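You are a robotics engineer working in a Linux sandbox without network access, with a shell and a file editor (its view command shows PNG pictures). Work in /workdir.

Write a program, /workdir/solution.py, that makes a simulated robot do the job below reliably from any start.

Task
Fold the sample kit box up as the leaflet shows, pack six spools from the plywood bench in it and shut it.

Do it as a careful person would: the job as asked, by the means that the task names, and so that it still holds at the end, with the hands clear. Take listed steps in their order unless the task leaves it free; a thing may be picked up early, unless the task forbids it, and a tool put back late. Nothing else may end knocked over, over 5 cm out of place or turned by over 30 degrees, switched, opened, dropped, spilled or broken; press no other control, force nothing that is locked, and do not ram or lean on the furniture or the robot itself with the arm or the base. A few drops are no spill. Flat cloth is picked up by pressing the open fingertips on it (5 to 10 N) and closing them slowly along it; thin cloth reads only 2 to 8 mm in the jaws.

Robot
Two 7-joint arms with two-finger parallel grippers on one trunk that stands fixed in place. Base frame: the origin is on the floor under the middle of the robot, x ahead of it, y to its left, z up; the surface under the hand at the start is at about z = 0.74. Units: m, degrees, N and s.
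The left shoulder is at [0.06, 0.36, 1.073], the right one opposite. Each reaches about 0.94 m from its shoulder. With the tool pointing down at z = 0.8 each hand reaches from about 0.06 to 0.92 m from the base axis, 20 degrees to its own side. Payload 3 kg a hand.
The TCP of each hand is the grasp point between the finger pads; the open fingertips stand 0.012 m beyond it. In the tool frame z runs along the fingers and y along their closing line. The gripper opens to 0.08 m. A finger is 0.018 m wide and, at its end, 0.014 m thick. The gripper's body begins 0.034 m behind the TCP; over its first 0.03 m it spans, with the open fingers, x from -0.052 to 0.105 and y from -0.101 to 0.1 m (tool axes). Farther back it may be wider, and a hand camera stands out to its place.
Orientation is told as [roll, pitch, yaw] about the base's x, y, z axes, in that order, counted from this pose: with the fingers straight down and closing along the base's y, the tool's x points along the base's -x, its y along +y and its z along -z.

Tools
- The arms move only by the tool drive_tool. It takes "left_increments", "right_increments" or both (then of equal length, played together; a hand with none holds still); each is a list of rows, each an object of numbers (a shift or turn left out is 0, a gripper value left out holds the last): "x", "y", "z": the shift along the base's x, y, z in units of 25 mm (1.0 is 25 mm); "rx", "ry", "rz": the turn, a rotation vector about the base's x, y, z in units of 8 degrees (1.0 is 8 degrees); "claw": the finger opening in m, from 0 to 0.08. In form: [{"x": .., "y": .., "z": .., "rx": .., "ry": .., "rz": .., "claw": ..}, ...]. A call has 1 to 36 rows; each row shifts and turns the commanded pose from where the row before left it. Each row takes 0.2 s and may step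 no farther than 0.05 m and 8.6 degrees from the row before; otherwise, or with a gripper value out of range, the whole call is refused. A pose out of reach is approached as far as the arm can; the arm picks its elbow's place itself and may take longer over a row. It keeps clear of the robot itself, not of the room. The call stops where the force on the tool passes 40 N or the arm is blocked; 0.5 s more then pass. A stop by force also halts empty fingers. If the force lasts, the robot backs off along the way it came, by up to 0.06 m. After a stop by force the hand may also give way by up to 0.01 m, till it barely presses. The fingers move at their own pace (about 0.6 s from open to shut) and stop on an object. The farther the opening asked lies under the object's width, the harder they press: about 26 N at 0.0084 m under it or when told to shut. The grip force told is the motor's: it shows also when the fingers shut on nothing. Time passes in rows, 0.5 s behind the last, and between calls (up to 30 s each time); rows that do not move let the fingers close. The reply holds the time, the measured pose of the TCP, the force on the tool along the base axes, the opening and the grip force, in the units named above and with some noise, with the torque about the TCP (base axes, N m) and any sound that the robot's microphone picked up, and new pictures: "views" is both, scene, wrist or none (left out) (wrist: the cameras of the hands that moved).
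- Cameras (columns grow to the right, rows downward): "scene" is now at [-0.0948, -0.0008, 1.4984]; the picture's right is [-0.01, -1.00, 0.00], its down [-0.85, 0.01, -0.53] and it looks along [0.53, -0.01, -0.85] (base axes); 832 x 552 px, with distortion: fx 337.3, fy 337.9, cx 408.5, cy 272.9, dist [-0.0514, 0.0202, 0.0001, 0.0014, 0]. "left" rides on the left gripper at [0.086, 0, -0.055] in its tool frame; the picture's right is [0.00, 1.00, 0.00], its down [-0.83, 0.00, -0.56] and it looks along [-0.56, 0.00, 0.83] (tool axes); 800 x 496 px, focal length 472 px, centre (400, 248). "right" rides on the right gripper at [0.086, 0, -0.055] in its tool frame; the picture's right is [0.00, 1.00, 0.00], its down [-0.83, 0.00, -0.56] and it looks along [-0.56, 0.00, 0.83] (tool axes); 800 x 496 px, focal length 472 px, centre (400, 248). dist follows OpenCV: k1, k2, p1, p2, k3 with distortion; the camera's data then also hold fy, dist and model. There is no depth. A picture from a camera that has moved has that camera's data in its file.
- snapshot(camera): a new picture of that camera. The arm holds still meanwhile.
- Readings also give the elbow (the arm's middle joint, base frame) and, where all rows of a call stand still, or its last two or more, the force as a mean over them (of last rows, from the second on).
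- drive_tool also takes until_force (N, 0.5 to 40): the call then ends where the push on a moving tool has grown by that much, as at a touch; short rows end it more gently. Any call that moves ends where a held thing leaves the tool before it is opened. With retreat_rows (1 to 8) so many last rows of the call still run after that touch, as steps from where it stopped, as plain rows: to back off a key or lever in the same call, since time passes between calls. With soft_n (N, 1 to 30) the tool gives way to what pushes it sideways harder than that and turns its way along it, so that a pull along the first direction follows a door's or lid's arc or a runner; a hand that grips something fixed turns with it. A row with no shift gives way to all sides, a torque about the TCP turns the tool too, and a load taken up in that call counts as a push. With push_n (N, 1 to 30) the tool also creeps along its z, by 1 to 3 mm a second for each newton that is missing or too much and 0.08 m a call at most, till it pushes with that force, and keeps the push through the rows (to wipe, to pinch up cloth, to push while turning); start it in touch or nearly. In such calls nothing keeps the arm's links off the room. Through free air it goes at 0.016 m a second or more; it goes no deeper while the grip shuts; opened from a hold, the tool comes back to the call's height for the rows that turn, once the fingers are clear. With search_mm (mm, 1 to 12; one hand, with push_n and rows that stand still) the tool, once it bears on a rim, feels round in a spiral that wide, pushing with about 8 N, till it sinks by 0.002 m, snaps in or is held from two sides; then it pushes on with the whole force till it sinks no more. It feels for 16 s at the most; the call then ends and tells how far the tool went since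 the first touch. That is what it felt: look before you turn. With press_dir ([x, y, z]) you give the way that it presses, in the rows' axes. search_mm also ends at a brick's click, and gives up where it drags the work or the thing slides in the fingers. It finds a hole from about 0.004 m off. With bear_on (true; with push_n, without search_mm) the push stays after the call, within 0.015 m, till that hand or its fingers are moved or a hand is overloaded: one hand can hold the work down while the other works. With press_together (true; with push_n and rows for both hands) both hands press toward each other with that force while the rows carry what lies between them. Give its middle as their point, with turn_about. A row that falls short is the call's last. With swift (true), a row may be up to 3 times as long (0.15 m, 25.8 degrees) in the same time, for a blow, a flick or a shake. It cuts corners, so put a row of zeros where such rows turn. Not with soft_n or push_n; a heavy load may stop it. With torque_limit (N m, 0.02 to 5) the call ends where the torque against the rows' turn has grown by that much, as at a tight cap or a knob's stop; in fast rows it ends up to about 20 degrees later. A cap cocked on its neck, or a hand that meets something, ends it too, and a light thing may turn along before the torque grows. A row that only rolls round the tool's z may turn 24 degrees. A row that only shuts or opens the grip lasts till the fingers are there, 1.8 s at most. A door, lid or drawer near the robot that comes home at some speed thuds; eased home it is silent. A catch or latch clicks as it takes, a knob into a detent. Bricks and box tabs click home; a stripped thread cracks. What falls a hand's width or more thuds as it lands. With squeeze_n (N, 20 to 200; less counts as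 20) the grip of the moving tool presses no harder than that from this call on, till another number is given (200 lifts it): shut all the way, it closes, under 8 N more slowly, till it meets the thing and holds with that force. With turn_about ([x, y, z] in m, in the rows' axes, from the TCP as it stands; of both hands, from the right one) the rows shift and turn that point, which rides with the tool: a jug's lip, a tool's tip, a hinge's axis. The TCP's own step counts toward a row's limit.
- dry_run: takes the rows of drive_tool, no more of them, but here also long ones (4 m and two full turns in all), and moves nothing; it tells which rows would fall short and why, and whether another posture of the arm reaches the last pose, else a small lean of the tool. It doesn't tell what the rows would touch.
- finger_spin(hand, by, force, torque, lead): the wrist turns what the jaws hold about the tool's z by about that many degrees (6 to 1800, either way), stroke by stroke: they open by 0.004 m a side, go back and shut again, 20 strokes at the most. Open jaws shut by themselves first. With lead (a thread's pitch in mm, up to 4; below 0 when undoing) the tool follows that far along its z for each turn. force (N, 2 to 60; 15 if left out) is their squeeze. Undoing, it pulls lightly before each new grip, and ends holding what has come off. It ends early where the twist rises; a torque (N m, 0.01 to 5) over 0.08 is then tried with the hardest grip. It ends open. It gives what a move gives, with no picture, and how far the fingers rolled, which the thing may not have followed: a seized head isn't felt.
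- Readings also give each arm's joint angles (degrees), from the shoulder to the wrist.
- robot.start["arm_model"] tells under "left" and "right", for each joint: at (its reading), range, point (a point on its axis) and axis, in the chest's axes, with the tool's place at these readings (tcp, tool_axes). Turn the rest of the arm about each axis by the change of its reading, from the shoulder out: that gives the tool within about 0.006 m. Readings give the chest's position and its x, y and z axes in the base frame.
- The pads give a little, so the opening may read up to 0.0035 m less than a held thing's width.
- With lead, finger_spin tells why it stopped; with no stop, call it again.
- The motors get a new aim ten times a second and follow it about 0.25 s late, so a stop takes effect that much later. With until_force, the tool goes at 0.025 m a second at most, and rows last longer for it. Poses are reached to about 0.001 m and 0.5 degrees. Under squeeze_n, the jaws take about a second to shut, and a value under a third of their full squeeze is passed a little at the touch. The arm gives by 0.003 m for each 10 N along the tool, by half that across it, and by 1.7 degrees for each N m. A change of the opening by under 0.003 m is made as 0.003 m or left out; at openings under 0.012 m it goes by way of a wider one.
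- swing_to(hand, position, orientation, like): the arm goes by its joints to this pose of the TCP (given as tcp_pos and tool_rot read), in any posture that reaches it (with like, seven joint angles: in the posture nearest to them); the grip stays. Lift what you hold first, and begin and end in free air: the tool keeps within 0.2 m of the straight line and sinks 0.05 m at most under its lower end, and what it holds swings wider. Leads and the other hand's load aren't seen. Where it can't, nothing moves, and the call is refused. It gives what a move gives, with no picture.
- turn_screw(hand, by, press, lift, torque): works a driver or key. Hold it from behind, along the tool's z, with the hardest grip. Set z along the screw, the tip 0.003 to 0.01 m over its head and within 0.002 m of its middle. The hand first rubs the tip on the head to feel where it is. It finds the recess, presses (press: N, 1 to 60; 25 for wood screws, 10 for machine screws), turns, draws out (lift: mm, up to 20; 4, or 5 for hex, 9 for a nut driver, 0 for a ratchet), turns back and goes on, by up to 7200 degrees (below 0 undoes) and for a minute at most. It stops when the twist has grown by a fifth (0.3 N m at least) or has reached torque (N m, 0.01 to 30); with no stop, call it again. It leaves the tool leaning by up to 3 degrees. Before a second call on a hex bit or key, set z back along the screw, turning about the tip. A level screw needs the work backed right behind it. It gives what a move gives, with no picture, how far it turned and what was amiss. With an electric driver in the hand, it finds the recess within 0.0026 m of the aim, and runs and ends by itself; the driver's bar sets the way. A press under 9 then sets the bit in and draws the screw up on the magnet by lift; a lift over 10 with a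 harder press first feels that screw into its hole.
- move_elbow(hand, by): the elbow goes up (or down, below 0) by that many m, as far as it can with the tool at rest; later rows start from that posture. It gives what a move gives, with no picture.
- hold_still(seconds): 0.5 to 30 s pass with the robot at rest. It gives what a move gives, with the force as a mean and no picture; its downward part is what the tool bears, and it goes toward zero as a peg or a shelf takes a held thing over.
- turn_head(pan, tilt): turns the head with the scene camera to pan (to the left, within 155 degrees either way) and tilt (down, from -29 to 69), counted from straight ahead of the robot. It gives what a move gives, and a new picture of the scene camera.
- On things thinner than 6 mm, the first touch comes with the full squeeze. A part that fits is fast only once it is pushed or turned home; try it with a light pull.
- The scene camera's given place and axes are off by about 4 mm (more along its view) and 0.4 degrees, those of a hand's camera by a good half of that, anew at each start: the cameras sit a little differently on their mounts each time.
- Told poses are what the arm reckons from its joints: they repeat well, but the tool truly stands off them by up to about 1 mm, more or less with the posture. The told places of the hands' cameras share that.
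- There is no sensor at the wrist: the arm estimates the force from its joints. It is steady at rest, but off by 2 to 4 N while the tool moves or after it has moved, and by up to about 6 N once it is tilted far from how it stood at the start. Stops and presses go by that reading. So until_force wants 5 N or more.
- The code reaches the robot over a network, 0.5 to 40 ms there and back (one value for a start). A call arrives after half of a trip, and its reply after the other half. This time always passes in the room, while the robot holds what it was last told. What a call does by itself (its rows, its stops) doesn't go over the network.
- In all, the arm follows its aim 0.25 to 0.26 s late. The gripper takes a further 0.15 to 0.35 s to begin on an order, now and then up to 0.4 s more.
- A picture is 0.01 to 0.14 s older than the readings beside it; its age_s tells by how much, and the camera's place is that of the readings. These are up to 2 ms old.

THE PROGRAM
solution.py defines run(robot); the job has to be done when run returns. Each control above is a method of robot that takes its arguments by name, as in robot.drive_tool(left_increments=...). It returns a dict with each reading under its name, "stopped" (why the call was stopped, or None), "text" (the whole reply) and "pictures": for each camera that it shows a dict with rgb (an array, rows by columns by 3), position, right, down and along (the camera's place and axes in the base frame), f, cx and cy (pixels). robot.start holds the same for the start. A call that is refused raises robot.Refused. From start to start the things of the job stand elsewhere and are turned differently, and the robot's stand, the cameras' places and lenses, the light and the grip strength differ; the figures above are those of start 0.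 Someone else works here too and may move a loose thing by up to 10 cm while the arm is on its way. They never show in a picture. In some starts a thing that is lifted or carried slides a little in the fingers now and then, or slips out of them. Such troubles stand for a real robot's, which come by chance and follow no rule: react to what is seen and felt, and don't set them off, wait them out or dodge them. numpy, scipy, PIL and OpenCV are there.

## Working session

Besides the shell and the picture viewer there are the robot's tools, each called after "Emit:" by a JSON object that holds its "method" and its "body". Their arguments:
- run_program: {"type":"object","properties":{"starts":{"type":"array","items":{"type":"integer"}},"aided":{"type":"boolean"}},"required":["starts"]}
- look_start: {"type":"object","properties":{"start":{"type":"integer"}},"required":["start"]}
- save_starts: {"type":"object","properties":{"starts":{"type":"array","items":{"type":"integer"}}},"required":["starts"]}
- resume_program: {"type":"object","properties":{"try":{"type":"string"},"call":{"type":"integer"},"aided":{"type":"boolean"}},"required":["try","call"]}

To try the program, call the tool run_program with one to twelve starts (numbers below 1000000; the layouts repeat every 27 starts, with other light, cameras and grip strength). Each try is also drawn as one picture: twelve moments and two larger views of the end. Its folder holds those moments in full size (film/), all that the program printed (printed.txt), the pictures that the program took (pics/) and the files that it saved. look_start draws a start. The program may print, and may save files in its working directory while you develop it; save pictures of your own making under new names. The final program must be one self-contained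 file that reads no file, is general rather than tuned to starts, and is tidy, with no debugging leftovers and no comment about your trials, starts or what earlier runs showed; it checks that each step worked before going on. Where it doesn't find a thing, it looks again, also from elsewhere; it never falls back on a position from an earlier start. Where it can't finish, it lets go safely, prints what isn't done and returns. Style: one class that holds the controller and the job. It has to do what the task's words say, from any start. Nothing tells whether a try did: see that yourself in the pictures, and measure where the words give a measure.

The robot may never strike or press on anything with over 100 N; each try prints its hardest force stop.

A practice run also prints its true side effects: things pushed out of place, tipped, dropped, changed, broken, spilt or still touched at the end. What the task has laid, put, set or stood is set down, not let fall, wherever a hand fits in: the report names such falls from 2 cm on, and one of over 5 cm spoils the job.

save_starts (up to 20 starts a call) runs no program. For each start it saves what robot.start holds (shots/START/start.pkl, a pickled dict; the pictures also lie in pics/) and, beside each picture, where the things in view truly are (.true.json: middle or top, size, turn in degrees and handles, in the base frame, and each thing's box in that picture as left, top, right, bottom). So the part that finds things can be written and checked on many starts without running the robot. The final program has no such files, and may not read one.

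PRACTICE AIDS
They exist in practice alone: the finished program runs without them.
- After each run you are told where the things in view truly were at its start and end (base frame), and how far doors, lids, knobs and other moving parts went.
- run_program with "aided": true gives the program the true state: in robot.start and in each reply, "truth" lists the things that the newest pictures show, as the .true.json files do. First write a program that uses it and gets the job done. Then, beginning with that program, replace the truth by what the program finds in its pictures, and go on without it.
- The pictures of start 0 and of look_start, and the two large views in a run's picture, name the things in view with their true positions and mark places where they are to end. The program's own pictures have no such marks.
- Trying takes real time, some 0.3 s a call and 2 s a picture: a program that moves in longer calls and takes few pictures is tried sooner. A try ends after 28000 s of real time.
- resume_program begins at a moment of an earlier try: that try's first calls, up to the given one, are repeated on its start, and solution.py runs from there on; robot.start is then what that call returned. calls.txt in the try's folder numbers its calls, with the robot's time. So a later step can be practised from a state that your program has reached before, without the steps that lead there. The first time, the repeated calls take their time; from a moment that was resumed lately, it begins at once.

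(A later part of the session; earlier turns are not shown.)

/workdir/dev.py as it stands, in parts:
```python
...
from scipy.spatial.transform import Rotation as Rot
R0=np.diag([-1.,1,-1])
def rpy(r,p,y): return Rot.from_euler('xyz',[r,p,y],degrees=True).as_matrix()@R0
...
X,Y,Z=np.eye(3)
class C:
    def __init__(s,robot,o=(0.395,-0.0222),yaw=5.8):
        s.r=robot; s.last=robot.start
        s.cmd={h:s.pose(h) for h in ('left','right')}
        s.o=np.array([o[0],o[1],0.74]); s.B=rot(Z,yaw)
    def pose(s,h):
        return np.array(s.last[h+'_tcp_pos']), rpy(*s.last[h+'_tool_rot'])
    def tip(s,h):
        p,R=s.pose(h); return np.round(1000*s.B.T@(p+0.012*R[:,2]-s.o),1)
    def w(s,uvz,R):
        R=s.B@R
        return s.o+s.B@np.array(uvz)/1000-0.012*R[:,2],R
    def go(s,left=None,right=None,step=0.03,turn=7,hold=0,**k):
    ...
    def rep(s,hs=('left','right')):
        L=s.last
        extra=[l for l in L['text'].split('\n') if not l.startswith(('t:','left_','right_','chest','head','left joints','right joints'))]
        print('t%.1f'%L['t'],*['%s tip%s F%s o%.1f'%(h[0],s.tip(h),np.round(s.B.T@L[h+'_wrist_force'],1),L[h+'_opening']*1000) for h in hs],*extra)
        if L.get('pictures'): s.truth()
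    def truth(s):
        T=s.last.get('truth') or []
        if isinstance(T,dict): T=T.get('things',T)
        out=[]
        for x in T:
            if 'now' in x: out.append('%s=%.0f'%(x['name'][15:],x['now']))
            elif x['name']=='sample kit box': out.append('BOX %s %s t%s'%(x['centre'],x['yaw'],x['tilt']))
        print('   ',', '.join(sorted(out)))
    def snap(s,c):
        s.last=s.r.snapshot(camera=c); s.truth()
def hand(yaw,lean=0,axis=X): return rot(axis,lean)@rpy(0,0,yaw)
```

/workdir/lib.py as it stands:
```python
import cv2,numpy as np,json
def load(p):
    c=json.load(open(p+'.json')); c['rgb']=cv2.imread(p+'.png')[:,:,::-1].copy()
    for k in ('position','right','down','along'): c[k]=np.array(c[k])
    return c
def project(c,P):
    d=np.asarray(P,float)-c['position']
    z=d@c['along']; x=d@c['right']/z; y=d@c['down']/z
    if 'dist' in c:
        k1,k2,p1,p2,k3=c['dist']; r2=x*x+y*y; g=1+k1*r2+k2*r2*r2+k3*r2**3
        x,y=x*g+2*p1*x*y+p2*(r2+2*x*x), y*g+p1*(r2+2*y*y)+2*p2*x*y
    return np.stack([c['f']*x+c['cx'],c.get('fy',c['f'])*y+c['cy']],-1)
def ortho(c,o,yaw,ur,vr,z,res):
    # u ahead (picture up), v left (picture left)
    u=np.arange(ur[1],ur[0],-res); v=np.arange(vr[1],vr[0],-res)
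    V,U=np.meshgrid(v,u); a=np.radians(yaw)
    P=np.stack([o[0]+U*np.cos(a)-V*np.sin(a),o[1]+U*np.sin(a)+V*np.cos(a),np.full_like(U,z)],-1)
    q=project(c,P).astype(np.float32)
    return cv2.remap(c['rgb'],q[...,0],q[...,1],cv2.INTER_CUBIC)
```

View /workdir/tmp/a.png

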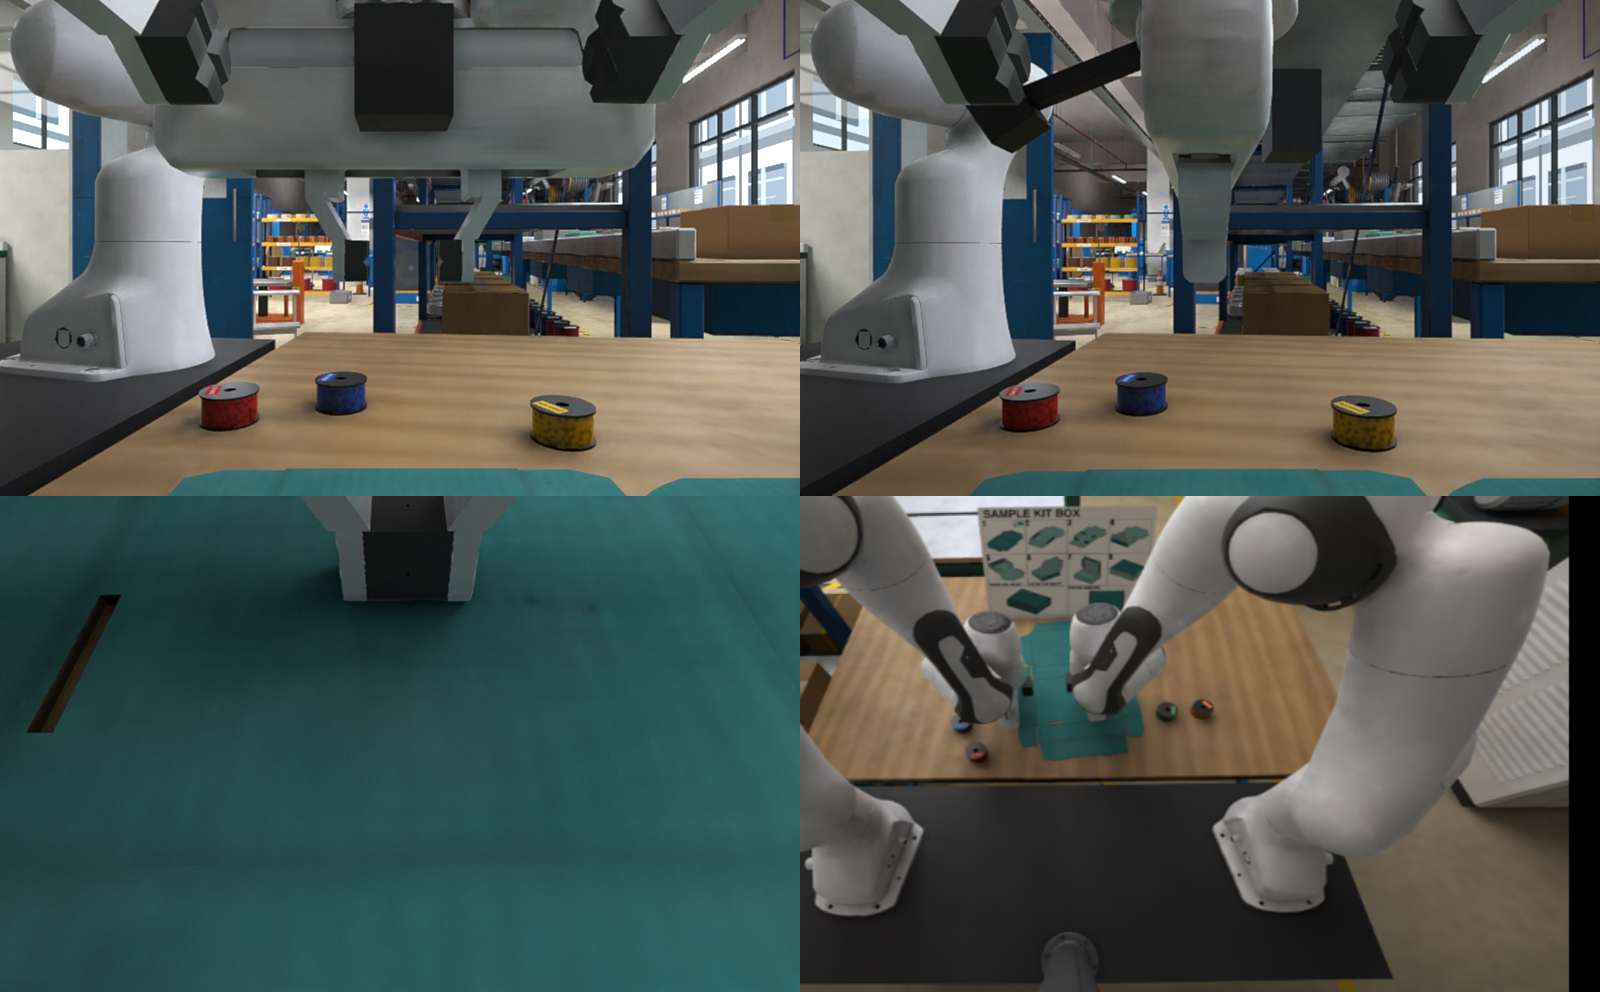

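```bash
cd /workdir && python3 -c "
import cv2,numpy as np,glob
a=cv2.rotate(cv2.imread('runs/004_start0/pics/002_right.png'),cv2.ROTATE_180)[150:300,290:520]
b=cv2.rotate(cv2.imread('runs/004_start0/pics/005_right.png'),cv2.ROTATE_180)[150:300,350:460]
im=np.hstack([a,b]).astype(float); im=255*(im/255)**0.6
cv2.imwrite('tmp/a.png',cv2.resize(im.astype(np.uint8),None,fx=4,fy=4,interpolation=cv2.INTER_CUBIC))
"
sed -i 's/^R0=np.diag/np.set_printoptions(suppress=True,linewidth=200)\nR0=np.diag/' dev.py
cat > e.py <<'EOF'
def run(robot):
    c=C(robot)
    L=hand(-90); R=hand(90)
    c.cmd['right']=c.w((0,-30,-2),R); c.cmd['left']=c.w((0,145,0.3),L)
    c.go(left=[((0,145,0.8),L,0)],hold=3)
    for a in (3,6,10,15,20,30,40,50):
        r=np.radians(a)
        c.go(left=[((0,94+9+42*np.cos(r),0.8+43*np.sin(r)),L,0)],hold=3,step=0.002,views='wrist')
    c.go(left=[((0,150,34),L,0)],hold=3,views='wrist')
EOF
cat dev.py e.py > solution.py
```

```text
(no output)
```

Emit:
{"method": "resume_program", "body": {"try": "004_start0", "call": 25, "aided": true}}

```text
start 0: the program ran to its end; ended at 57 s after 10 calls; force stops 0; side effects: kit box is still touched; picture: runs/005_start0/film.png
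truly, at the start (base frame, m): sample kit box middle [0.395, -0.022, 0.741], turned -84.0 degrees; spool middle [0.489, 0.175, 0.752], turned -54.0 degrees; sample kit box inside top [0.397, -0.022, 0.743], turned -84.0 degrees; spool middle [0.514, -0.206, 0.752], turned 40.0 degrees; spool middle [0.347, -0.218, 0.752], turned -11.0 degrees; spool middle [0.319, 0.225, 0.752], turned -96.0 degrees; spool middle [0.241, 0.185, 0.752], turned -72.0 degrees; spool middle [0.353, -0.297, 0.752], turned 38.0 degrees; sample kit box left lid wing middle [0.568, 0.102, 0.741], turned to 0.0 degrees (shut 90.0, open 0.0); sample kit box left back ear middle [0.476, 0.102, 0.741], turned to 0.0 degrees (shut 90.0, open 0.0); sample kit box right lid wing middle [0.589, -0.109, 0.741], turned to 0.0 degrees (shut 90.0, open 0.0); sample kit box right back ear middle [0.499, -0.128, 0.741], turned to 0.0 degrees (shut 90.0, open 0.0); sample kit box left side middle [0.383, 0.093, 0.741], turned to 0.0 degrees (shut 90.0, open 0.0); sample kit box lid middle [0.576, -0.004, 0.741], turned to 0.0 degrees (shut 90.0, open 0.0); sample kit box back wall middle [0.488, -0.013, 0.741], turned to -0.0 degrees (shut 90.0, open 0.0); sample kit box right side middle [0.407, -0.137, 0.741], turned to 0.0 degrees (shut 90.0, open 0.0)
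truly, at the end (base frame, m): sample kit box middle [0.396, -0.022, 0.741], turned -84.0 degrees; spool middle [0.489, 0.175, 0.752], turned -54.0 degrees; sample kit box inside top [0.397, -0.022, 0.743], turned -84.0 degrees; spool middle [0.347, -0.218, 0.752], turned -11.0 degrees; spool middle [0.319, 0.225, 0.752], turned -96.0 degrees; spool middle [0.241, 0.185, 0.752], turned -72.0 degrees; spool middle [0.353, -0.297, 0.752], turned 38.0 degrees; sample kit box left side middle [0.384, 0.093, 0.742], turned to 1.3 degrees (shut 90.0, open 0.0); sample kit box right side middle [0.407, -0.137, 0.741], turned to 0.0 degrees (shut 90.0, open 0.0); sample kit box front wall middle [0.303, -0.031, 0.741], turned to 0.0 degrees (shut 90.0, open 0.0); sample kit box back wall middle [0.488, -0.012, 0.741], turned to 0.0 degrees (shut 90.0, open 0.0); sample kit box left back ear middle [0.476, 0.102, 0.742], turned to 0.0 degrees (shut 90.0, open 0.0); sample kit box left front ear middle [0.289, 0.083, 0.742], turned to -0.0 degrees (shut 90.0, open 0.0); sample kit box wall top middle [0.278, -0.034, 0.742], turned to -0.0 degrees (shut 90.0, open 0.0); sample kit box right front ear middle [0.312, -0.146, 0.742], turned to 0.0 degrees (shut 90.0, open 0.0); sample kit box inner wall middle [0.254, -0.036, 0.742], turned to -0.0 degrees (shut 90.0, open 0.0)
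truly, parts that move: sample kit box left lid wing turns from 90 (shut) to 0 (open) degrees: 0 at the start, 0 to 0 on the way, 0 at the end; sample kit box left back ear turns from 90 (shut) to 0 (open) degrees: 0 at the start, 0 to 0 on the way, 0 at the end; sample kit box right lid wing turns from 90 (shut) to 0 (open) degrees: 0 at the start, 0 to 0 on the way, 0 at the end; sample kit box right back ear turns from 90 (shut) to 0 (open) degrees: 0 at the start, 0 to 0 on the way, 0 at the end; sample kit box left side turns from 90 (shut) to 0 (open) degrees: 0 at the start, 0 to 1.7 on the way, 1.3 at the end; sample kit box lid turns from 90 (shut) to 0 (open) degrees: 0 at the start, 0 to 0 on the way, 0 at the end; sample kit box back wall turns from 90 (shut) to 0 (open) degrees: -0 at the start, -0 to -0 on the way, 0 at the end; sample kit box right side turns from 90 (shut) to 0 (open) degrees: 0 at the start, 0 to 0 on the way, 0 at the end
t41.8 l tip[ -0.  145.8   0.6] F[-0.4  5.3  2.6] o0.0
t43.4 l tip[  0.5 145.7   1.9] F[0.9 4.2 0.4] o0.0
    BOX [0.395, -0.022, 0.741] -84.0 t0, back wall=0, front wall=0, left back ear=0, left front ear=-0, left side=1, right back ear=0, right side=0, wall top=-0
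t44.9 l tip[  0.7 145.9   3.8] F[1.4 4.  0.2] o0.0
    BOX [0.395, -0.022, 0.741] -84.0 t0, back wall=0, front wall=0, left back ear=0, left front ear=-0, left side=2, right back ear=0, right side=0, wall top=-0
t46.4 l tip[  0.6 143.7   7.5] F[0.4 2.1 0.2] o0.0
    BOX [0.395, -0.022, 0.741] -84.0 t0, back wall=0, front wall=0, left back ear=0, left front ear=-0, left side=1, right back ear=0, right side=0, wall top=-0
t48.0 l tip[  0.2 143.7  11.2] F[ 1.6  1.5 -1.3] o0.0
    BOX [0.395, -0.022, 0.741] -84.0 t0, back wall=0, front wall=0, left back ear=0, left front ear=-0, left side=1, right back ear=0, right side=0, wall top=-0
t49.5 l tip[  1.  142.5  14.3] F[ 1.6  2.5 -0.7] o0.0
    BOX [0.395, -0.022, 0.741] -84.0 t0, back wall=0, front wall=0, left back ear=0, left front ear=-0, left side=1, right back ear=0, right side=0, wall top=-0
t51.4 l tip[  0.5 138.8  21.4] F[ 0.3  2.3 -0.7] o0.0
    BOX [0.396, -0.022, 0.741] -84.0 t0, back wall=0, front wall=0, left back ear=0, left front ear=-0, left side=1, right back ear=0, right side=0, wall top=-0
t53.4 l tip[  0.8 135.   27.6] F[1.1 2.8 0.5] o0.0
    BOX [0.396, -0.022, 0.741] -84.0 t0, back wall=0, front wall=0, left back ear=0, left front ear=-0, left side=1, right back ear=0, right side=0, wall top=-0
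t55.3 l tip[  0.4 129.3  32.9] F[ 1.3 -0.  -0.4] o0.0
    BOX [0.396, -0.022, 0.741] -84.0 t0, back wall=0, front wall=0, left back ear=0, left front ear=-0, left side=1, right back ear=0, right side=0, wall top=-0
t56.6 l tip[  0.6 149.5  33.2] F[ 1.7 -0.5 -0.1] o0.0
    BOX [0.396, -0.022, 0.741] -84.0 t0, back wall=0, front wall=0, left back ear=0, left front ear=-0, left side=1, right back ear=0, right side=0, wall top=-0
```

View /workdir/tmp/a.png

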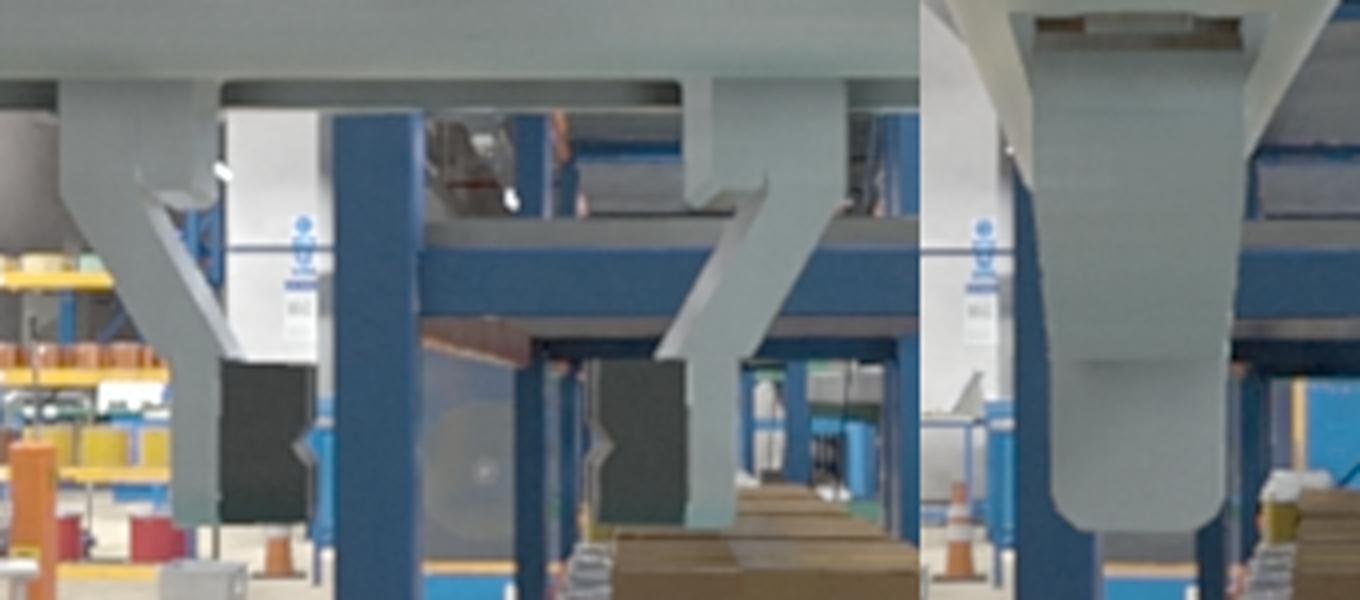

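```bash
cd /workdir && cat > e.py <<'EOF'
def run(robot):
    c=C(robot)
    L=hand(0); R=hand(90,12)
    c.go(left=[((0,160,150),L,0),((0,156,30),L,0)],right=[((0,-160,150),R,0),((0,-70,30),R,0)])
    c.go(left=[((0,156,0.3),L,0)],right=[((0,-70,-2),R,0)],step=0.005)
    for v in (152,151,150,149,148): c.go(left=[((0,v,0.3),L,0)],hold=3)
    for a in (4,8,14,20,30,40,50):
        r=np.radians(a)
        c.go(left=[((0,94+14+40*np.cos(r),0.3+42*np.sin(r)),L,0)],step=0.003,views='wrist')
    c.go(left=[((0,160,34),L,0)],hold=3,views='wrist')
EOF
cat dev.py e.py > solution.py
```

```text
(no output)
```

Emit:
{"method": "run_program", "body": {"starts": [0], "aided": true}}

```text
start 0: the program ran to its end; ended at 21 s after 15 calls; force stops 0; side effects: kit box is still touched; picture: runs/006_start0/film.png
truly, at the start (base frame, m): sample kit box middle [0.395, -0.022, 0.741], turned -84.0 degrees; spool middle [0.489, 0.175, 0.752], turned -54.0 degrees; sample kit box inside top [0.397, -0.022, 0.743], turned -84.0 degrees; spool middle [0.514, -0.206, 0.752], turned 40.0 degrees; spool middle [0.347, -0.218, 0.752], turned -11.0 degrees; spool middle [0.319, 0.225, 0.752], turned -96.0 degrees; spool middle [0.241, 0.185, 0.752], turned -72.0 degrees; spool middle [0.353, -0.297, 0.752], turned 38.0 degrees; sample kit box left lid wing middle [0.568, 0.102, 0.741], turned to 0.0 degrees (shut 90.0, open 0.0); sample kit box left back ear middle [0.476, 0.102, 0.741], turned to 0.0 degrees (shut 90.0, open 0.0); sample kit box right lid wing middle [0.589, -0.109, 0.741], turned to 0.0 degrees (shut 90.0, open 0.0); sample kit box right back ear middle [0.499, -0.128, 0.741], turned to 0.0 degrees (shut 90.0, open 0.0); sample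 kit box left side middle [0.383, 0.093, 0.741], turned to 0.0 degrees (shut 90.0, open 0.0); sample kit box lid middle [0.576, -0.004, 0.741], turned to 0.0 degrees (shut 90.0, open 0.0); sample kit box back wall middle [0.488, -0.013, 0.741], turned to -0.0 degrees (shut 90.0, open 0.0); sample kit box right side middle [0.407, -0.137, 0.741], turned to 0.0 degrees (shut 90.0, open 0.0)
truly, at the end (base frame, m): sample kit box middle [0.396, -0.023, 0.741], turned -84.0 degrees; sample kit box inside top [0.397, -0.023, 0.743], turned -84.0 degrees; spool middle [0.347, -0.218, 0.752], turned -11.0 degrees; spool middle [0.319, 0.225, 0.752], turned -96.0 degrees; spool middle [0.241, 0.185, 0.752], turned -72.0 degrees; spool middle [0.353, -0.297, 0.752], turned 38.0 degrees; sample kit box right side middle [0.408, -0.138, 0.742], turned to 1.5 degrees (shut 90.0, open 0.0); sample kit box left side middle [0.383, 0.091, 0.748], turned to 16.7 degrees (shut 90.0, open 0.0); sample kit box right back ear middle [0.5, -0.128, 0.742], turned to 0.1 degrees (shut 90.0, open 0.0); sample kit box right front ear middle [0.313, -0.148, 0.742], turned to 0.1 degrees (shut 90.0, open 0.0); sample kit box left back ear middle [0.475, 0.1, 0.748], turned to 0.1 degrees (shut 90.0, open 0.0); sample kit box left front ear middle [0.289, 0.08, 0.748], turned to -0.0 degrees (shut 90.0, open 0.0); sample kit box front wall middle [0.303, -0.033, 0.742], turned to 0.4 degrees (shut 90.0, open 0.0); sample kit box back wall middle [0.488, -0.014, 0.741], turned to 0.1 degrees (shut 90.0, open 0.0); sample kit box wall top middle [0.278, -0.036, 0.742], turned to -0.0 degrees (shut 90.0, open 0.0); sample kit box inner wall middle [0.254, -0.039, 0.742], turned to -0.0 degrees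 (shut 90.0, open 0.0)
truly, parts that move: sample kit box left lid wing turns from 90 (shut) to 0 (open) degrees: 0 at the start, 0 to 0 on the way, 0 at the end; sample kit box left back ear turns from 90 (shut) to 0 (open) degrees: 0 at the start, 0 to 0.1 on the way, 0.1 at the end; sample kit box right lid wing turns from 90 (shut) to 0 (open) degrees: 0 at the start, 0 to 0 on the way, 0 at the end; sample kit box right back ear turns from 90 (shut) to 0 (open) degrees: 0 at the start, 0 to 0.1 on the way, 0.1 at the end; sample kit box left side turns from 90 (shut) to 0 (open) degrees: 0 at the start, 0 to 44.1 on the way, 16.7 at the end; sample kit box lid turns from 90 (shut) to 0 (open) degrees: 0 at the start, 0 to 0 on the way, 0 at the end; sample kit box back wall turns from 90 (shut) to 0 (open) degrees: -0 at the start, -0 to 1 on the way, 0.1 at the end; sample kit box right side turns from 90 (shut) to 0 (open) degrees: 0 at the start, 0 to 3.1 on the way, 1.5 at the end
t4.5 l tip[ -0.5 156.4  29.8] F[1.  1.9 1.1] o0.0 r tip[  0.4 -70.9  29.7] F[-0.8  0.2 -0.1] o0.0
t6.4 l tip[  0.2 155.8   0.4] F[0.2 0.4 1.2] o0.0 r tip[  0.3 -71.3   4.6] F[-6.  -0.4 19.2] o0.0
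t7.8 l tip[ -0.3 152.1   0.5] F[2.1 1.3 0.3] o0.0
t9.1 l tip[  0.2 150.8   0.6] F[1.2 1.5 0.4] o0.0
t10.4 l tip[ -0.1 150.3   0.6] F[2.2 2.2 0. ] o0.0
t11.7 l tip[ -0.1 150.1   0.4] F[2.5 4.7 2.4] o0.0
t13.0 l tip[ -0.1 149.9   0.5] F[3.3 6.7 0.8] o0.0
t13.7 l tip[ -0.2 149.9   2.2] F[ 3.1  5.8 -1.6] o0.0
    BOX [0.395, -0.022, 0.741] -84.0 t0, back wall=0, front wall=0, left back ear=0, left front ear=-0, left side=2, right back ear=0, right front ear=0, right side=0
t14.4 l tip[ -0.4 149.6   5.4] F[ 3.9  6.2 -2. ] o0.0
    BOX [0.395, -0.022, 0.742] -84.0 t0, back wall=0, front wall=0, left back ear=0, left front ear=-0, left side=5, right back ear=0, right front ear=0, right side=0
t15.3 l tip[ -0.9 148.9   9.1] F[ 2.6  7.4 -0.6] o0.0
    BOX [0.395, -0.022, 0.743] -84.0 t1, back wall=0, front wall=0, left back ear=0, left front ear=-0, left side=6, right back ear=0, right front ear=0, right side=1
t16.3 l tip[ -0.7 148.7  13.7] F[ 1.3  8.3 -1.6] o0.0
    BOX [0.395, -0.023, 0.745] -84.0 t2, back wall=1, front wall=0, left back ear=0, left front ear=-0, left side=7, right back ear=0, right front ear=0, right side=2
t17.4 l tip[ -0.7 146.8  20.1] F[ 1.8 11.7 -1.3] o0.0
    BOX [0.396, -0.023, 0.746] -84.0 t3, back wall=1, front wall=0, left back ear=0, left front ear=-0, left side=10, right back ear=0, right front ear=0, right side=3
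t18.5 l tip[ -0.7 141.5  26.6] F[ 1.1 10.3 -0.1] o0.0
    BOX [0.396, -0.024, 0.743] -84.0 t1, back wall=0, front wall=0, left back ear=0, left front ear=-0, left side=33, right back ear=0, right front ear=0, right side=2
t19.7 l tip[ -0.8 136.   31.7] F[ 1.1  7.8 -0.1] o0.0
    BOX [0.396, -0.024, 0.741] -84.0 t0, back wall=0, front wall=0, left back ear=0, left front ear=-0, left side=44, right back ear=0, right front ear=0, right side=2
t21.0 l tip[ -0.1 159.6  34.2] F[0.3 0.4 0.6] o0.0
    BOX [0.396, -0.023, 0.741] -84.0 t0, back wall=0, front wall=0, left back ear=0, left front ear=-0, left side=17, right back ear=0, right front ear=0, right side=2
```

```bash
cd /workdir && python3 - <<'EOF'
s=open('dev.py').read()
s=s.replace("out.append('%s=%.0f'%(x['name'][15:],x['now']))","out.append('%s=%.1f'%(AB(x['name'][15:]),x['now']))")
s=s.replace("class C:","def AB(n): return {'lid':'LID','lid flap':'FLAP','wall top':'TOP','inner wall':'IN','front wall':'FW','back wall':'BW'}.get(n,''.join(w[0] for w in n.split()))\nclass C:")
s=s.replace("            if 'now' in x: out","            if 'now' in x and abs(x['now'])<0.5: continue\n            if 'now' in x: out")
open('dev.py','w').write(s)
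EOF
cat > e.py <<'EOF'
def run(robot):
    c=C(robot,o=(0.3957,-0.0232))
    L=hand(0); R=hand(90,12)
    c.go(right=[((0,-70,20),R,0),((0,-50,20),hand(90,30),0),((0,-50,1),hand(90,30),0)])
    def P(a,r=28):
        a=np.radians(a); return ((0,94+14+r*np.cos(a)+1.35*np.sin(a),1.35+r*np.sin(a)-1.35*np.cos(a)),L,0)
    c.go(left=[((0,160,10),L,0),((0,147,10),L,0),((0,141,20),L,0),((0,135,26),L,0)],step=0.005)
    back=((0,145,30),L,0)
    for a in (70,90,105,120,135):
        c.go(left=[P(b) for b in range(70,a+1,5)],step=0.005,views='wrist')
        c.go(left=[back],step=0.01,views='wrist')
    c.last=robot.hold_still(seconds=20); c.snap('left')
    c.go(left=[P(b) for b in range(90,136,5)],step=0.005,views='wrist')
    c.last=robot.hold_still(seconds=20)
    c.go(left=[back],step=0.01,views='wrist')
    c.last=robot.hold_still(seconds=30); c.snap('left')
    c.last=robot.hold_still(seconds=30); c.last=robot.hold_still(seconds=30); c.snap('left')
EOF
cat dev.py e.py > solution.py
```

```text
(no output)
```

Emit:
{"method": "resume_program", "body": {"try": "006_start0", "call": 15, "aided": true}}

```text
start 0: the program ran to its end; ended at 186 s after 22 calls; force stops 1, the hardest at 40 N; side effects: kit box is still touched; picture: runs/007_start0/film.png
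truly, at the start (base frame, m): sample kit box middle [0.395, -0.022, 0.741], turned -84.0 degrees; spool middle [0.489, 0.175, 0.752], turned -54.0 degrees; sample kit box inside top [0.397, -0.022, 0.743], turned -84.0 degrees; spool middle [0.514, -0.206, 0.752], turned 40.0 degrees; spool middle [0.347, -0.218, 0.752], turned -11.0 degrees; spool middle [0.319, 0.225, 0.752], turned -96.0 degrees; spool middle [0.241, 0.185, 0.752], turned -72.0 degrees; spool middle [0.353, -0.297, 0.752], turned 38.0 degrees; sample kit box left lid wing middle [0.568, 0.102, 0.741], turned to 0.0 degrees (shut 90.0, open 0.0); sample kit box left back ear middle [0.476, 0.102, 0.741], turned to 0.0 degrees (shut 90.0, open 0.0); sample kit box right lid wing middle [0.589, -0.109, 0.741], turned to 0.0 degrees (shut 90.0, open 0.0); sample kit box right back ear middle [0.499, -0.128, 0.741], turned to 0.0 degrees (shut 90.0, open 0.0); sample kit box left side middle [0.383, 0.093, 0.741], turned to 0.0 degrees (shut 90.0, open 0.0); sample kit box lid middle [0.576, -0.004, 0.741], turned to 0.0 degrees (shut 90.0, open 0.0); sample kit box back wall middle [0.488, -0.013, 0.741], turned to -0.0 degrees (shut 90.0, open 0.0); sample kit box right side middle [0.407, -0.137, 0.741], turned to 0.0 degrees (shut 90.0, open 0.0)
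truly, at the end (base frame, m): sample kit box middle [0.398, -0.042, 0.741], turned -84.0 degrees; spool middle [0.489, 0.175, 0.752], turned -54.0 degrees; sample kit box inside top [0.399, -0.042, 0.743], turned -84.0 degrees; spool middle [0.347, -0.218, 0.752], turned -11.0 degrees; spool middle [0.319, 0.225, 0.752], turned -96.0 degrees; spool middle [0.241, 0.185, 0.752], turned -72.0 degrees; spool middle [0.353, -0.297, 0.752], turned 38.0 degrees; sample kit box left side middle [0.385, 0.072, 0.748], turned to 17.5 degrees (shut 90.0, open 0.0); sample kit box right side middle [0.41, -0.157, 0.742], turned to 1.0 degrees (shut 90.0, open 0.0); sample kit box front wall middle [0.305, -0.053, 0.742], turned to 0.0 degrees (shut 90.0, open 0.0); sample kit box back wall middle [0.49, -0.032, 0.741], turned to 0.0 degrees (shut 90.0, open 0.0); sample kit box left back ear middle [0.477, 0.081, 0.748], turned to 0.0 degrees (shut 90.0, open 0.0); sample kit box left front ear middle [0.29, 0.061, 0.748], turned to -0.0 degrees (shut 90.0, open 0.0); sample kit box wall top middle [0.28, -0.055, 0.742], turned to -0.0 degrees (shut 90.0, open 0.0); sample kit box right front ear middle [0.315, -0.168, 0.742], turned to 0.0 degrees (shut 90.0, open 0.0); sample kit box inner wall middle [0.256, -0.058, 0.742], turned to -0.0 degrees (shut 90.0, open 0.0)
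truly, parts that move: sample kit box left lid wing turns from 90 (shut) to 0 (open) degrees: 0 at the start, 0 to 0 on the way, 0 at the end; sample kit box left back ear turns from 90 (shut) to 0 (open) degrees: 0 at the start, 0 to 0.1 on the way, 0 at the end; sample kit box right lid wing turns from 90 (shut) to 0 (open) degrees: 0 at the start, 0 to 0 on the way, 0 at the end; sample kit box right back ear turns from 90 (shut) to 0 (open) degrees: 0 at the start, 0 to 0.4 on the way, 0.3 at the end; sample kit box left side turns from 90 (shut) to 0 (open) degrees: 0 at the start, 0 to 44.1 on the way, 17.5 at the end; sample kit box lid turns from 90 (shut) to 0 (open) degrees: 0 at the start, 0 to 0 on the way, 0 at the end; sample kit box back wall turns from 90 (shut) to 0 (open) degrees: -0 at the start, -0 to 1 on the way, 0 at the end; sample kit box right side turns from 90 (shut) to 0 (open) degrees: 0 at the start, 0 to 3.1 on the way, 1 at the end
STOP stopped in row 5 (right hand): the force on the tool passed its limit at 40 N (the readings are from after the stop); the commanded pose is now the measured one
t22.7 r tip[ -0.2 -46.9   7.7] F[-2.4  1.8 10.9] o0.0 stops so far: 1, the hardest at 40 N stopped in row 5 (right hand): the force on the tool passed its limit at 40 N (the readings are from after the stop); the commanded pose is now the measured one
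t25.8 l tip[  0.1 137.4  25. ] F[ 2.   6.8 -0.8] o0.0 stops so far: 1, the hardest at 40 N
t27.1 l tip[ -0.3 120.4  25.9] F[ 1.7  6.5 -0.4] o0.0 stops so far: 1, the hardest at 40 N
    BOX [0.398, -0.043, 0.742] -84.0 t0, ls=39.4, rs=1.2
t28.2 l tip[ -0.4 145.2  29.7] F[ 2.2 -0.3  0.2] o0.0 stops so far: 1, the hardest at 40 N
    BOX [0.397, -0.043, 0.741] -84.0 t0, ls=17.6, rs=1.2
t30.7 l tip[  0.1 110.5  28.5] F[ 1.8  1.6 -0.3] o0.0 stops so far: 1, the hardest at 40 N
    BOX [0.397, -0.043, 0.741] -84.0 t0, ls=17.6, rs=1.2
t32.1 l tip[ -0.4 146.3  28.7] F[0.7 0.7 1.9] o0.0 stops so far: 1, the hardest at 40 N
    BOX [0.397, -0.043, 0.741] -84.0 t0, ls=17.6, rs=1.2
t35.2 l tip[ -0.4 104.   27.9] F[1.  1.7 0. ] o0.0 stops so far: 1, the hardest at 40 N
    BOX [0.397, -0.043, 0.741] -84.0 t0, ls=17.6, rs=1.2
t36.7 l tip[ -0.7 146.2  28.9] F[0.8 0.3 0.7] o0.0 stops so far: 1, the hardest at 40 N
    BOX [0.397, -0.043, 0.741] -84.0 t0, ls=17.6, rs=1.2
t40.4 l tip[-1.9 96.8 24.9] F[0.8 2.  2.2] o0.0 stops so far: 1, the hardest at 40 N
    BOX [0.397, -0.043, 0.741] -84.0 t0, ls=17.6, rs=1.2
t42.0 l tip[ -1.6 146.6  28.4] F[0.2 1.1 0.6] o0.0 stops so far: 1, the hardest at 40 N
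    BOX [0.397, -0.043, 0.741] -84.0 t0, ls=17.6, rs=1.2
t46.3 l tip[-2.3 91.5 20.2] F[1.3 1.7 1. ] o0.0 stops so far: 1, the hardest at 40 N
    BOX [0.397, -0.042, 0.741] -84.0 t0, ls=17.6, rs=1.2
t48.0 l tip[ -1.9 147.2  28.1] F[ 0.2 -0.1  1.4] o0.0 stops so far: 1, the hardest at 40 N
    BOX [0.397, -0.042, 0.741] -84.0 t0, ls=17.6, rs=1.2
    BOX [0.398, -0.042, 0.741] -84.0 t0, ls=17.6, rs=1.1
t72.5 l tip[-1.1 91.9 20. ] F[0.8 1.7 1.3] o0.0 stops so far: 1, the hardest at 40 N
    BOX [0.398, -0.042, 0.741] -84.0 t0, ls=17.6, rs=1.1
t94.7 l tip[ -1.3 147.5  28.5] F[ 1.1 -0.1  0.7] o0.0 stops so far: 1, the hardest at 40 N
    BOX [0.398, -0.042, 0.741] -84.0 t0, ls=17.5, rs=1.1
    BOX [0.398, -0.042, 0.741] -84.0 t0, ls=17.5, rs=1.1
    BOX [0.398, -0.042, 0.741] -84.0 t0, ls=17.5, rs=1.0
```

```bash
cd /workdir && sed -i "s/'left joints','right joints'))/'left joints','right joints','stops so far','stopped in'))/" dev.py && cat > e.py <<'EOF'
def run(robot):
    c=C(robot)
    L=hand(0); R=hand(90,30)
    c.go(left=[((0,160,150),L,0),((0,156,30),L,0)],right=[((0,-160,150),R,0),((0,-30,30),R,0)])
    c.go(left=[((0,156,0.3),L,0)],right=[((0,-30,10),R,0)],step=0.005)
    c.go(right=[((0,-30,10),R,0)],hold=6,push_n=20,bear_on=True,press_dir=[0,0,-1])
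    c.go(left=[((0,148.5,0.3),L,0)],hold=1,step=0.003); c.rep()
    def A(a):
        r=np.radians(a); return ((0,94+14+40.5*np.cos(r),0.3+42*np.sin(r)),L,0)
    c.go(left=[A(a) for a in range(4,66,4)],step=0.004,views='wrist')
    def P(a,r=30):
        a=np.radians(a); return ((0,94+14+r*np.cos(a)+1.35*np.sin(a),1.35+r*np.sin(a)-1.35*np.cos(a)),L,0)
    back=((0,145,30),L,0)
    for a in (90,105,120,135):
        c.go(left=[P(b) for b in range(80,a+1,5)],step=0.005,views='wrist')
        c.go(left=[P(b) for b in range(a,80,-10)]+[back],step=0.01,views='wrist')
    c.last=robot.hold_still(seconds=20); c.snap('left')
    c.go(left=[P(b) for b in range(90,136,5)],step=0.005,views='wrist')
    c.last=robot.hold_still(seconds=20)
    c.go(left=[P(b) for b in range(135,80,-10)]+[back],step=0.01,views='wrist')
    c.last=robot.hold_still(seconds=30); c.snap('left')
    c.last=robot.hold_still(seconds=30); c.last=robot.hold_still(seconds=30); c.snap('left'); c.rep()
EOF
cat dev.py e.py > solution.py
```

```text
(no output)
```

Emit:
{"method": "run_program", "body": {"starts": [0], "aided": true}}

```text
start 0: the program crashed; ended at 173 s after 23 calls; force stops 1, the hardest at 40 N; side effects: kit box is still touched; picture: runs/008_start0/film.png
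truly, at the start (base frame, m): sample kit box middle [0.395, -0.022, 0.741], turned -84.0 degrees; spool middle [0.489, 0.175, 0.752], turned -54.0 degrees; sample kit box inside top [0.397, -0.022, 0.743], turned -84.0 degrees; spool middle [0.514, -0.206, 0.752], turned 40.0 degrees; spool middle [0.347, -0.218, 0.752], turned -11.0 degrees; spool middle [0.319, 0.225, 0.752], turned -96.0 degrees; spool middle [0.241, 0.185, 0.752], turned -72.0 degrees; spool middle [0.353, -0.297, 0.752], turned 38.0 degrees; sample kit box left lid wing middle [0.568, 0.102, 0.741], turned to 0.0 degrees (shut 90.0, open 0.0); sample kit box left back ear middle [0.476, 0.102, 0.741], turned to 0.0 degrees (shut 90.0, open 0.0); sample kit box right lid wing middle [0.589, -0.109, 0.741], turned to 0.0 degrees (shut 90.0, open 0.0); sample kit box right back ear middle [0.499, -0.128, 0.741], turned to 0.0 degrees (shut 90.0, open 0.0); sample kit box left side middle [0.383, 0.093, 0.741], turned to 0.0 degrees (shut 90.0, open 0.0); sample kit box lid middle [0.576, -0.004, 0.741], turned to 0.0 degrees (shut 90.0, open 0.0); sample kit box back wall middle [0.488, -0.013, 0.741], turned to -0.0 degrees (shut 90.0, open 0.0); sample kit box right side middle [0.407, -0.137, 0.741], turned to 0.0 degrees (shut 90.0, open 0.0)
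truly, at the end (base frame, m): sample kit box middle [0.397, -0.022, 0.741], turned -84.0 degrees; spool middle [0.489, 0.175, 0.752], turned -54.0 degrees; sample kit box inside top [0.399, -0.021, 0.743], turned -84.0 degrees; spool middle [0.347, -0.218, 0.752], turned -11.0 degrees; spool middle [0.319, 0.225, 0.752], turned -96.0 degrees; spool middle [0.241, 0.185, 0.752], turned -72.0 degrees; spool middle [0.353, -0.297, 0.752], turned 38.0 degrees; sample kit box left side middle [0.387, 0.076, 0.763], turned to 79.1 degrees (shut 90.0, open 0.0); sample kit box right side middle [0.409, -0.137, 0.742], turned to 0.1 degrees (shut 90.0, open 0.0); sample kit box front wall middle [0.304, -0.031, 0.741], turned to 0.0 degrees (shut 90.0, open 0.0); sample kit box back wall middle [0.49, -0.012, 0.741], turned to 0.1 degrees (shut 90.0, open 0.0); sample kit box left front ear middle [0.292, 0.066, 0.763], turned to 0.0 degrees (shut 90.0, open 0.0); sample kit box left back ear middle [0.479, 0.085, 0.762], turned to 0.0 degrees (shut 90.0, open 0.0); sample kit box wall top middle [0.279, -0.033, 0.742], turned to -0.0 degrees (shut 90.0, open 0.0); sample kit box right front ear middle [0.314, -0.146, 0.742], turned to 0.0 degrees (shut 90.0, open 0.0); sample kit box inner wall middle [0.255, -0.036, 0.742], turned to -0.0 degrees (shut 90.0, open 0.0)
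truly, parts that move: sample kit box left lid wing turns from 90 (shut) to 0 (open) degrees: 0 at the start, 0 to 0 on the way, 0 at the end; sample kit box left back ear turns from 90 (shut) to 0 (open) degrees: 0 at the start, 0 to 0.1 on the way, 0 at the end; sample kit box right lid wing turns from 90 (shut) to 0 (open) degrees: 0 at the start, 0 to 0 on the way, 0 at the end; sample kit box right back ear turns from 90 (shut) to 0 (open) degrees: 0 at the start, 0 to 0.1 on the way, 0.1 at the end; sample kit box left side turns from 90 (shut) to 0 (open) degrees: 0 at the start, 0 to 133.1 on the way, 79.1 at the end; sample kit box lid turns from 90 (shut) to 0 (open) degrees: 0 at the start, 0 to 0 on the way, 0 at the end; sample kit box back wall turns from 90 (shut) to 0 (open) degrees: -0 at the start, -0 to 0.1 on the way, 0.1 at the end; sample kit box right side turns from 90 (shut) to 0 (open) degrees: 0 at the start, 0 to 0.1 on the way, 0.1 at the end
 0. ] o0.0 r tip[ -0.4 -30.1  30.9] F[-0.2  1.2 -0.8] o0.0
STOP stopped in row 6 (left hand): the force on the tool passed its limit at 40 N (the readings are from after the stop); the commanded pose is now the measured one
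t6.8 l tip[  0.3 154.9   0.3] F[0.6 1.8 0.9] o0.0 r tip[ -0.8 -30.7  11.3] F[-0.4  0.1  0. ] o0.0
t8.7 r tip[  0.5 -29.7   7.1] F[-4.9 -1.1 21. ] o0.0
t10.0 l tip[ -0.7 151.    0.8] F[1.1 8.9 1.4] o0.0
t10.0 l tip[ -0.7 151.    0.8] F[1.1 8.9 1.4] o0.0 r tip[  0.5 -29.7   7.1] F[-4.8 -1.4 20.8] o0.0
t13.7 l tip[ -0.4 127.7  39.1] F[1.1 8.3 3.5] o0.0
    BOX [0.396, -0.022, 0.741] -84.0 t0, ls=63.1
t15.3 l tip[ -0.1 110.2  31.8] F[1.4 5.3 3.9] o0.0
    BOX [0.396, -0.022, 0.741] -84.0 t0, ls=89.1
t16.8 l tip[ -0.7 144.9  30.4] F[ 1.8 -0.6  1. ] o0.0
    BOX [0.396, -0.022, 0.741] -84.0 t0, ls=43.4
t19.7 l tip[ -0.3 103.2  31.8] F[-0.3  5.7  4.6] o0.0
    BOX [0.396, -0.022, 0.741] -84.0 t0, ls=101.7
t21.7 l tip[ -0.1 145.5  30.3] F[0.6 0.  0.7] o0.0
    BOX [0.396, -0.022, 0.741] -84.0 t0, ls=50.6
t25.2 l tip[-0.3 95.1 28.9] F[0.9 4.9 4.5] o0.0
    BOX [0.396, -0.022, 0.741] -84.0 t0, ls=117.8
t27.3 l tip[ -0.6 145.6  30.3] F[ 1.  -0.8  0.7] o0.0
    BOX [0.396, -0.022, 0.741] -84.0 t0, ls=59.2
t31.4 l tip[-0.7 88.7 24.4] F[-0.3  5.8  4.1] o0.0
    BOX [0.396, -0.022, 0.741] -84.0 t0, ls=132.8
t34.0 l tip[ -0.6 145.2  30.8] F[1.2 2.1 0.7] o0.0
    BOX [0.396, -0.022, 0.741] -84.0 t0, ls=67.2
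    BOX [0.397, -0.022, 0.741] -84.0 t0, ls=67.1
t58.4 l tip[-0.2 88.9 24.4] F[-1.9  6.7  3.6] o0.0
    BOX [0.397, -0.022, 0.741] -84.0 t0, ls=132.9
t81.5 l tip[  0.1 145.7  30. ] F[-0.1  0.3  2. ] o0.0
    BOX [0.397, -0.022, 0.741] -84.0 t0, ls=79.2
    BOX [0.397, -0.022, 0.741] -84.0 t0, ls=79.1
    BOX [0.397, -0.022, 0.741] -84.0 t0, ls=79.1
Traceback (most recent call last):
  File "solution.py", line 85, in run
    c.last=robot.hold_still(seconds=30); c.last=robot.hold_still(seconds=30); c.snap('left'); c.rep()
                                                                                              ~~~~~^^
  File "solution.py", line 50, in rep
    print('t%.1f'%L['t'],*['%s tip%s F%s o%.1f'%(h[0],s.tip(h),np.round(s.B.T@L[h+'_wrist_force'],1),L[h+'_opening']*1000) for h in hs],*extra)
                  ~^^^^^
KeyError: 't'
```

```bash
cd /workdir && cat runs/008_start0/calls.txt | tr '\n' ';' && python3 - <<'EOF'
s=open('dev.py').read()
s=s.replace("        s.last=s.r.snapshot(camera=c); s.truth()","        s.last={**s.last,**s.r.snapshot(camera=c)}; s.truth()\n    def wait(s,t):\n        while t>0: s.last=s.r.hold_still(seconds=min(t,30)); t-=30")
open('dev.py','w').write(s)
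EOF
cat > e.py <<'EOF'
def run(robot):
    c=C(robot)
    L=hand(0); R=hand(90,30)
    def P(a,r=30):
        a=np.radians(a); return ((0,94+14+r*np.cos(a)+1.35*np.sin(a),1.35+r*np.sin(a)-1.35*np.cos(a)),L,0)
    back=((0,135,30),L,0)
    for T in (3,5,10,20,40,80,160):
        c.go(left=[P(b) for b in range(90,136,15)],step=0.02)
        c.wait(T)
        c.go(left=[P(b) for b in range(135,80,-15)]+[back],step=0.02,views='wrist')
    for a in (150,165,175):
        c.go(left=[P(b,35) for b in range(90,a+1,5)],step=0.02,views='wrist')
        c.go(left=[P(b,35) for b in range(a,80,-15)]+[back],step=0.02,views='wrist')
    c.wait(120); c.snap('left')
EOF
cat dev.py e.py > solution.py
```

```text
1 4.9 s drive_tool;2 6.8 s drive_tool;3 8.7 s drive_tool;4 10.0 s drive_tool;5 13.7 s drive_tool;6 15.3 s drive_tool;7 16.8 s drive_tool;8 19.7 s drive_tool;9 21.7 s drive_tool;10 25.2 s drive_tool;11 27.3 s drive_tool;12 31.4 s drive_tool;13 34.0 s drive_tool;14 54.5 s hold_still;15 54.5 s snapshot;16 58.4 s drive_tool;17 79.0 s hold_still;18 81.5 s drive_tool;19 112.0 s hold_still;20 112.0 s snapshot;21 142.5 s hold_still;22 173.0 s hold_still;23 173.0 s snapshot;
```

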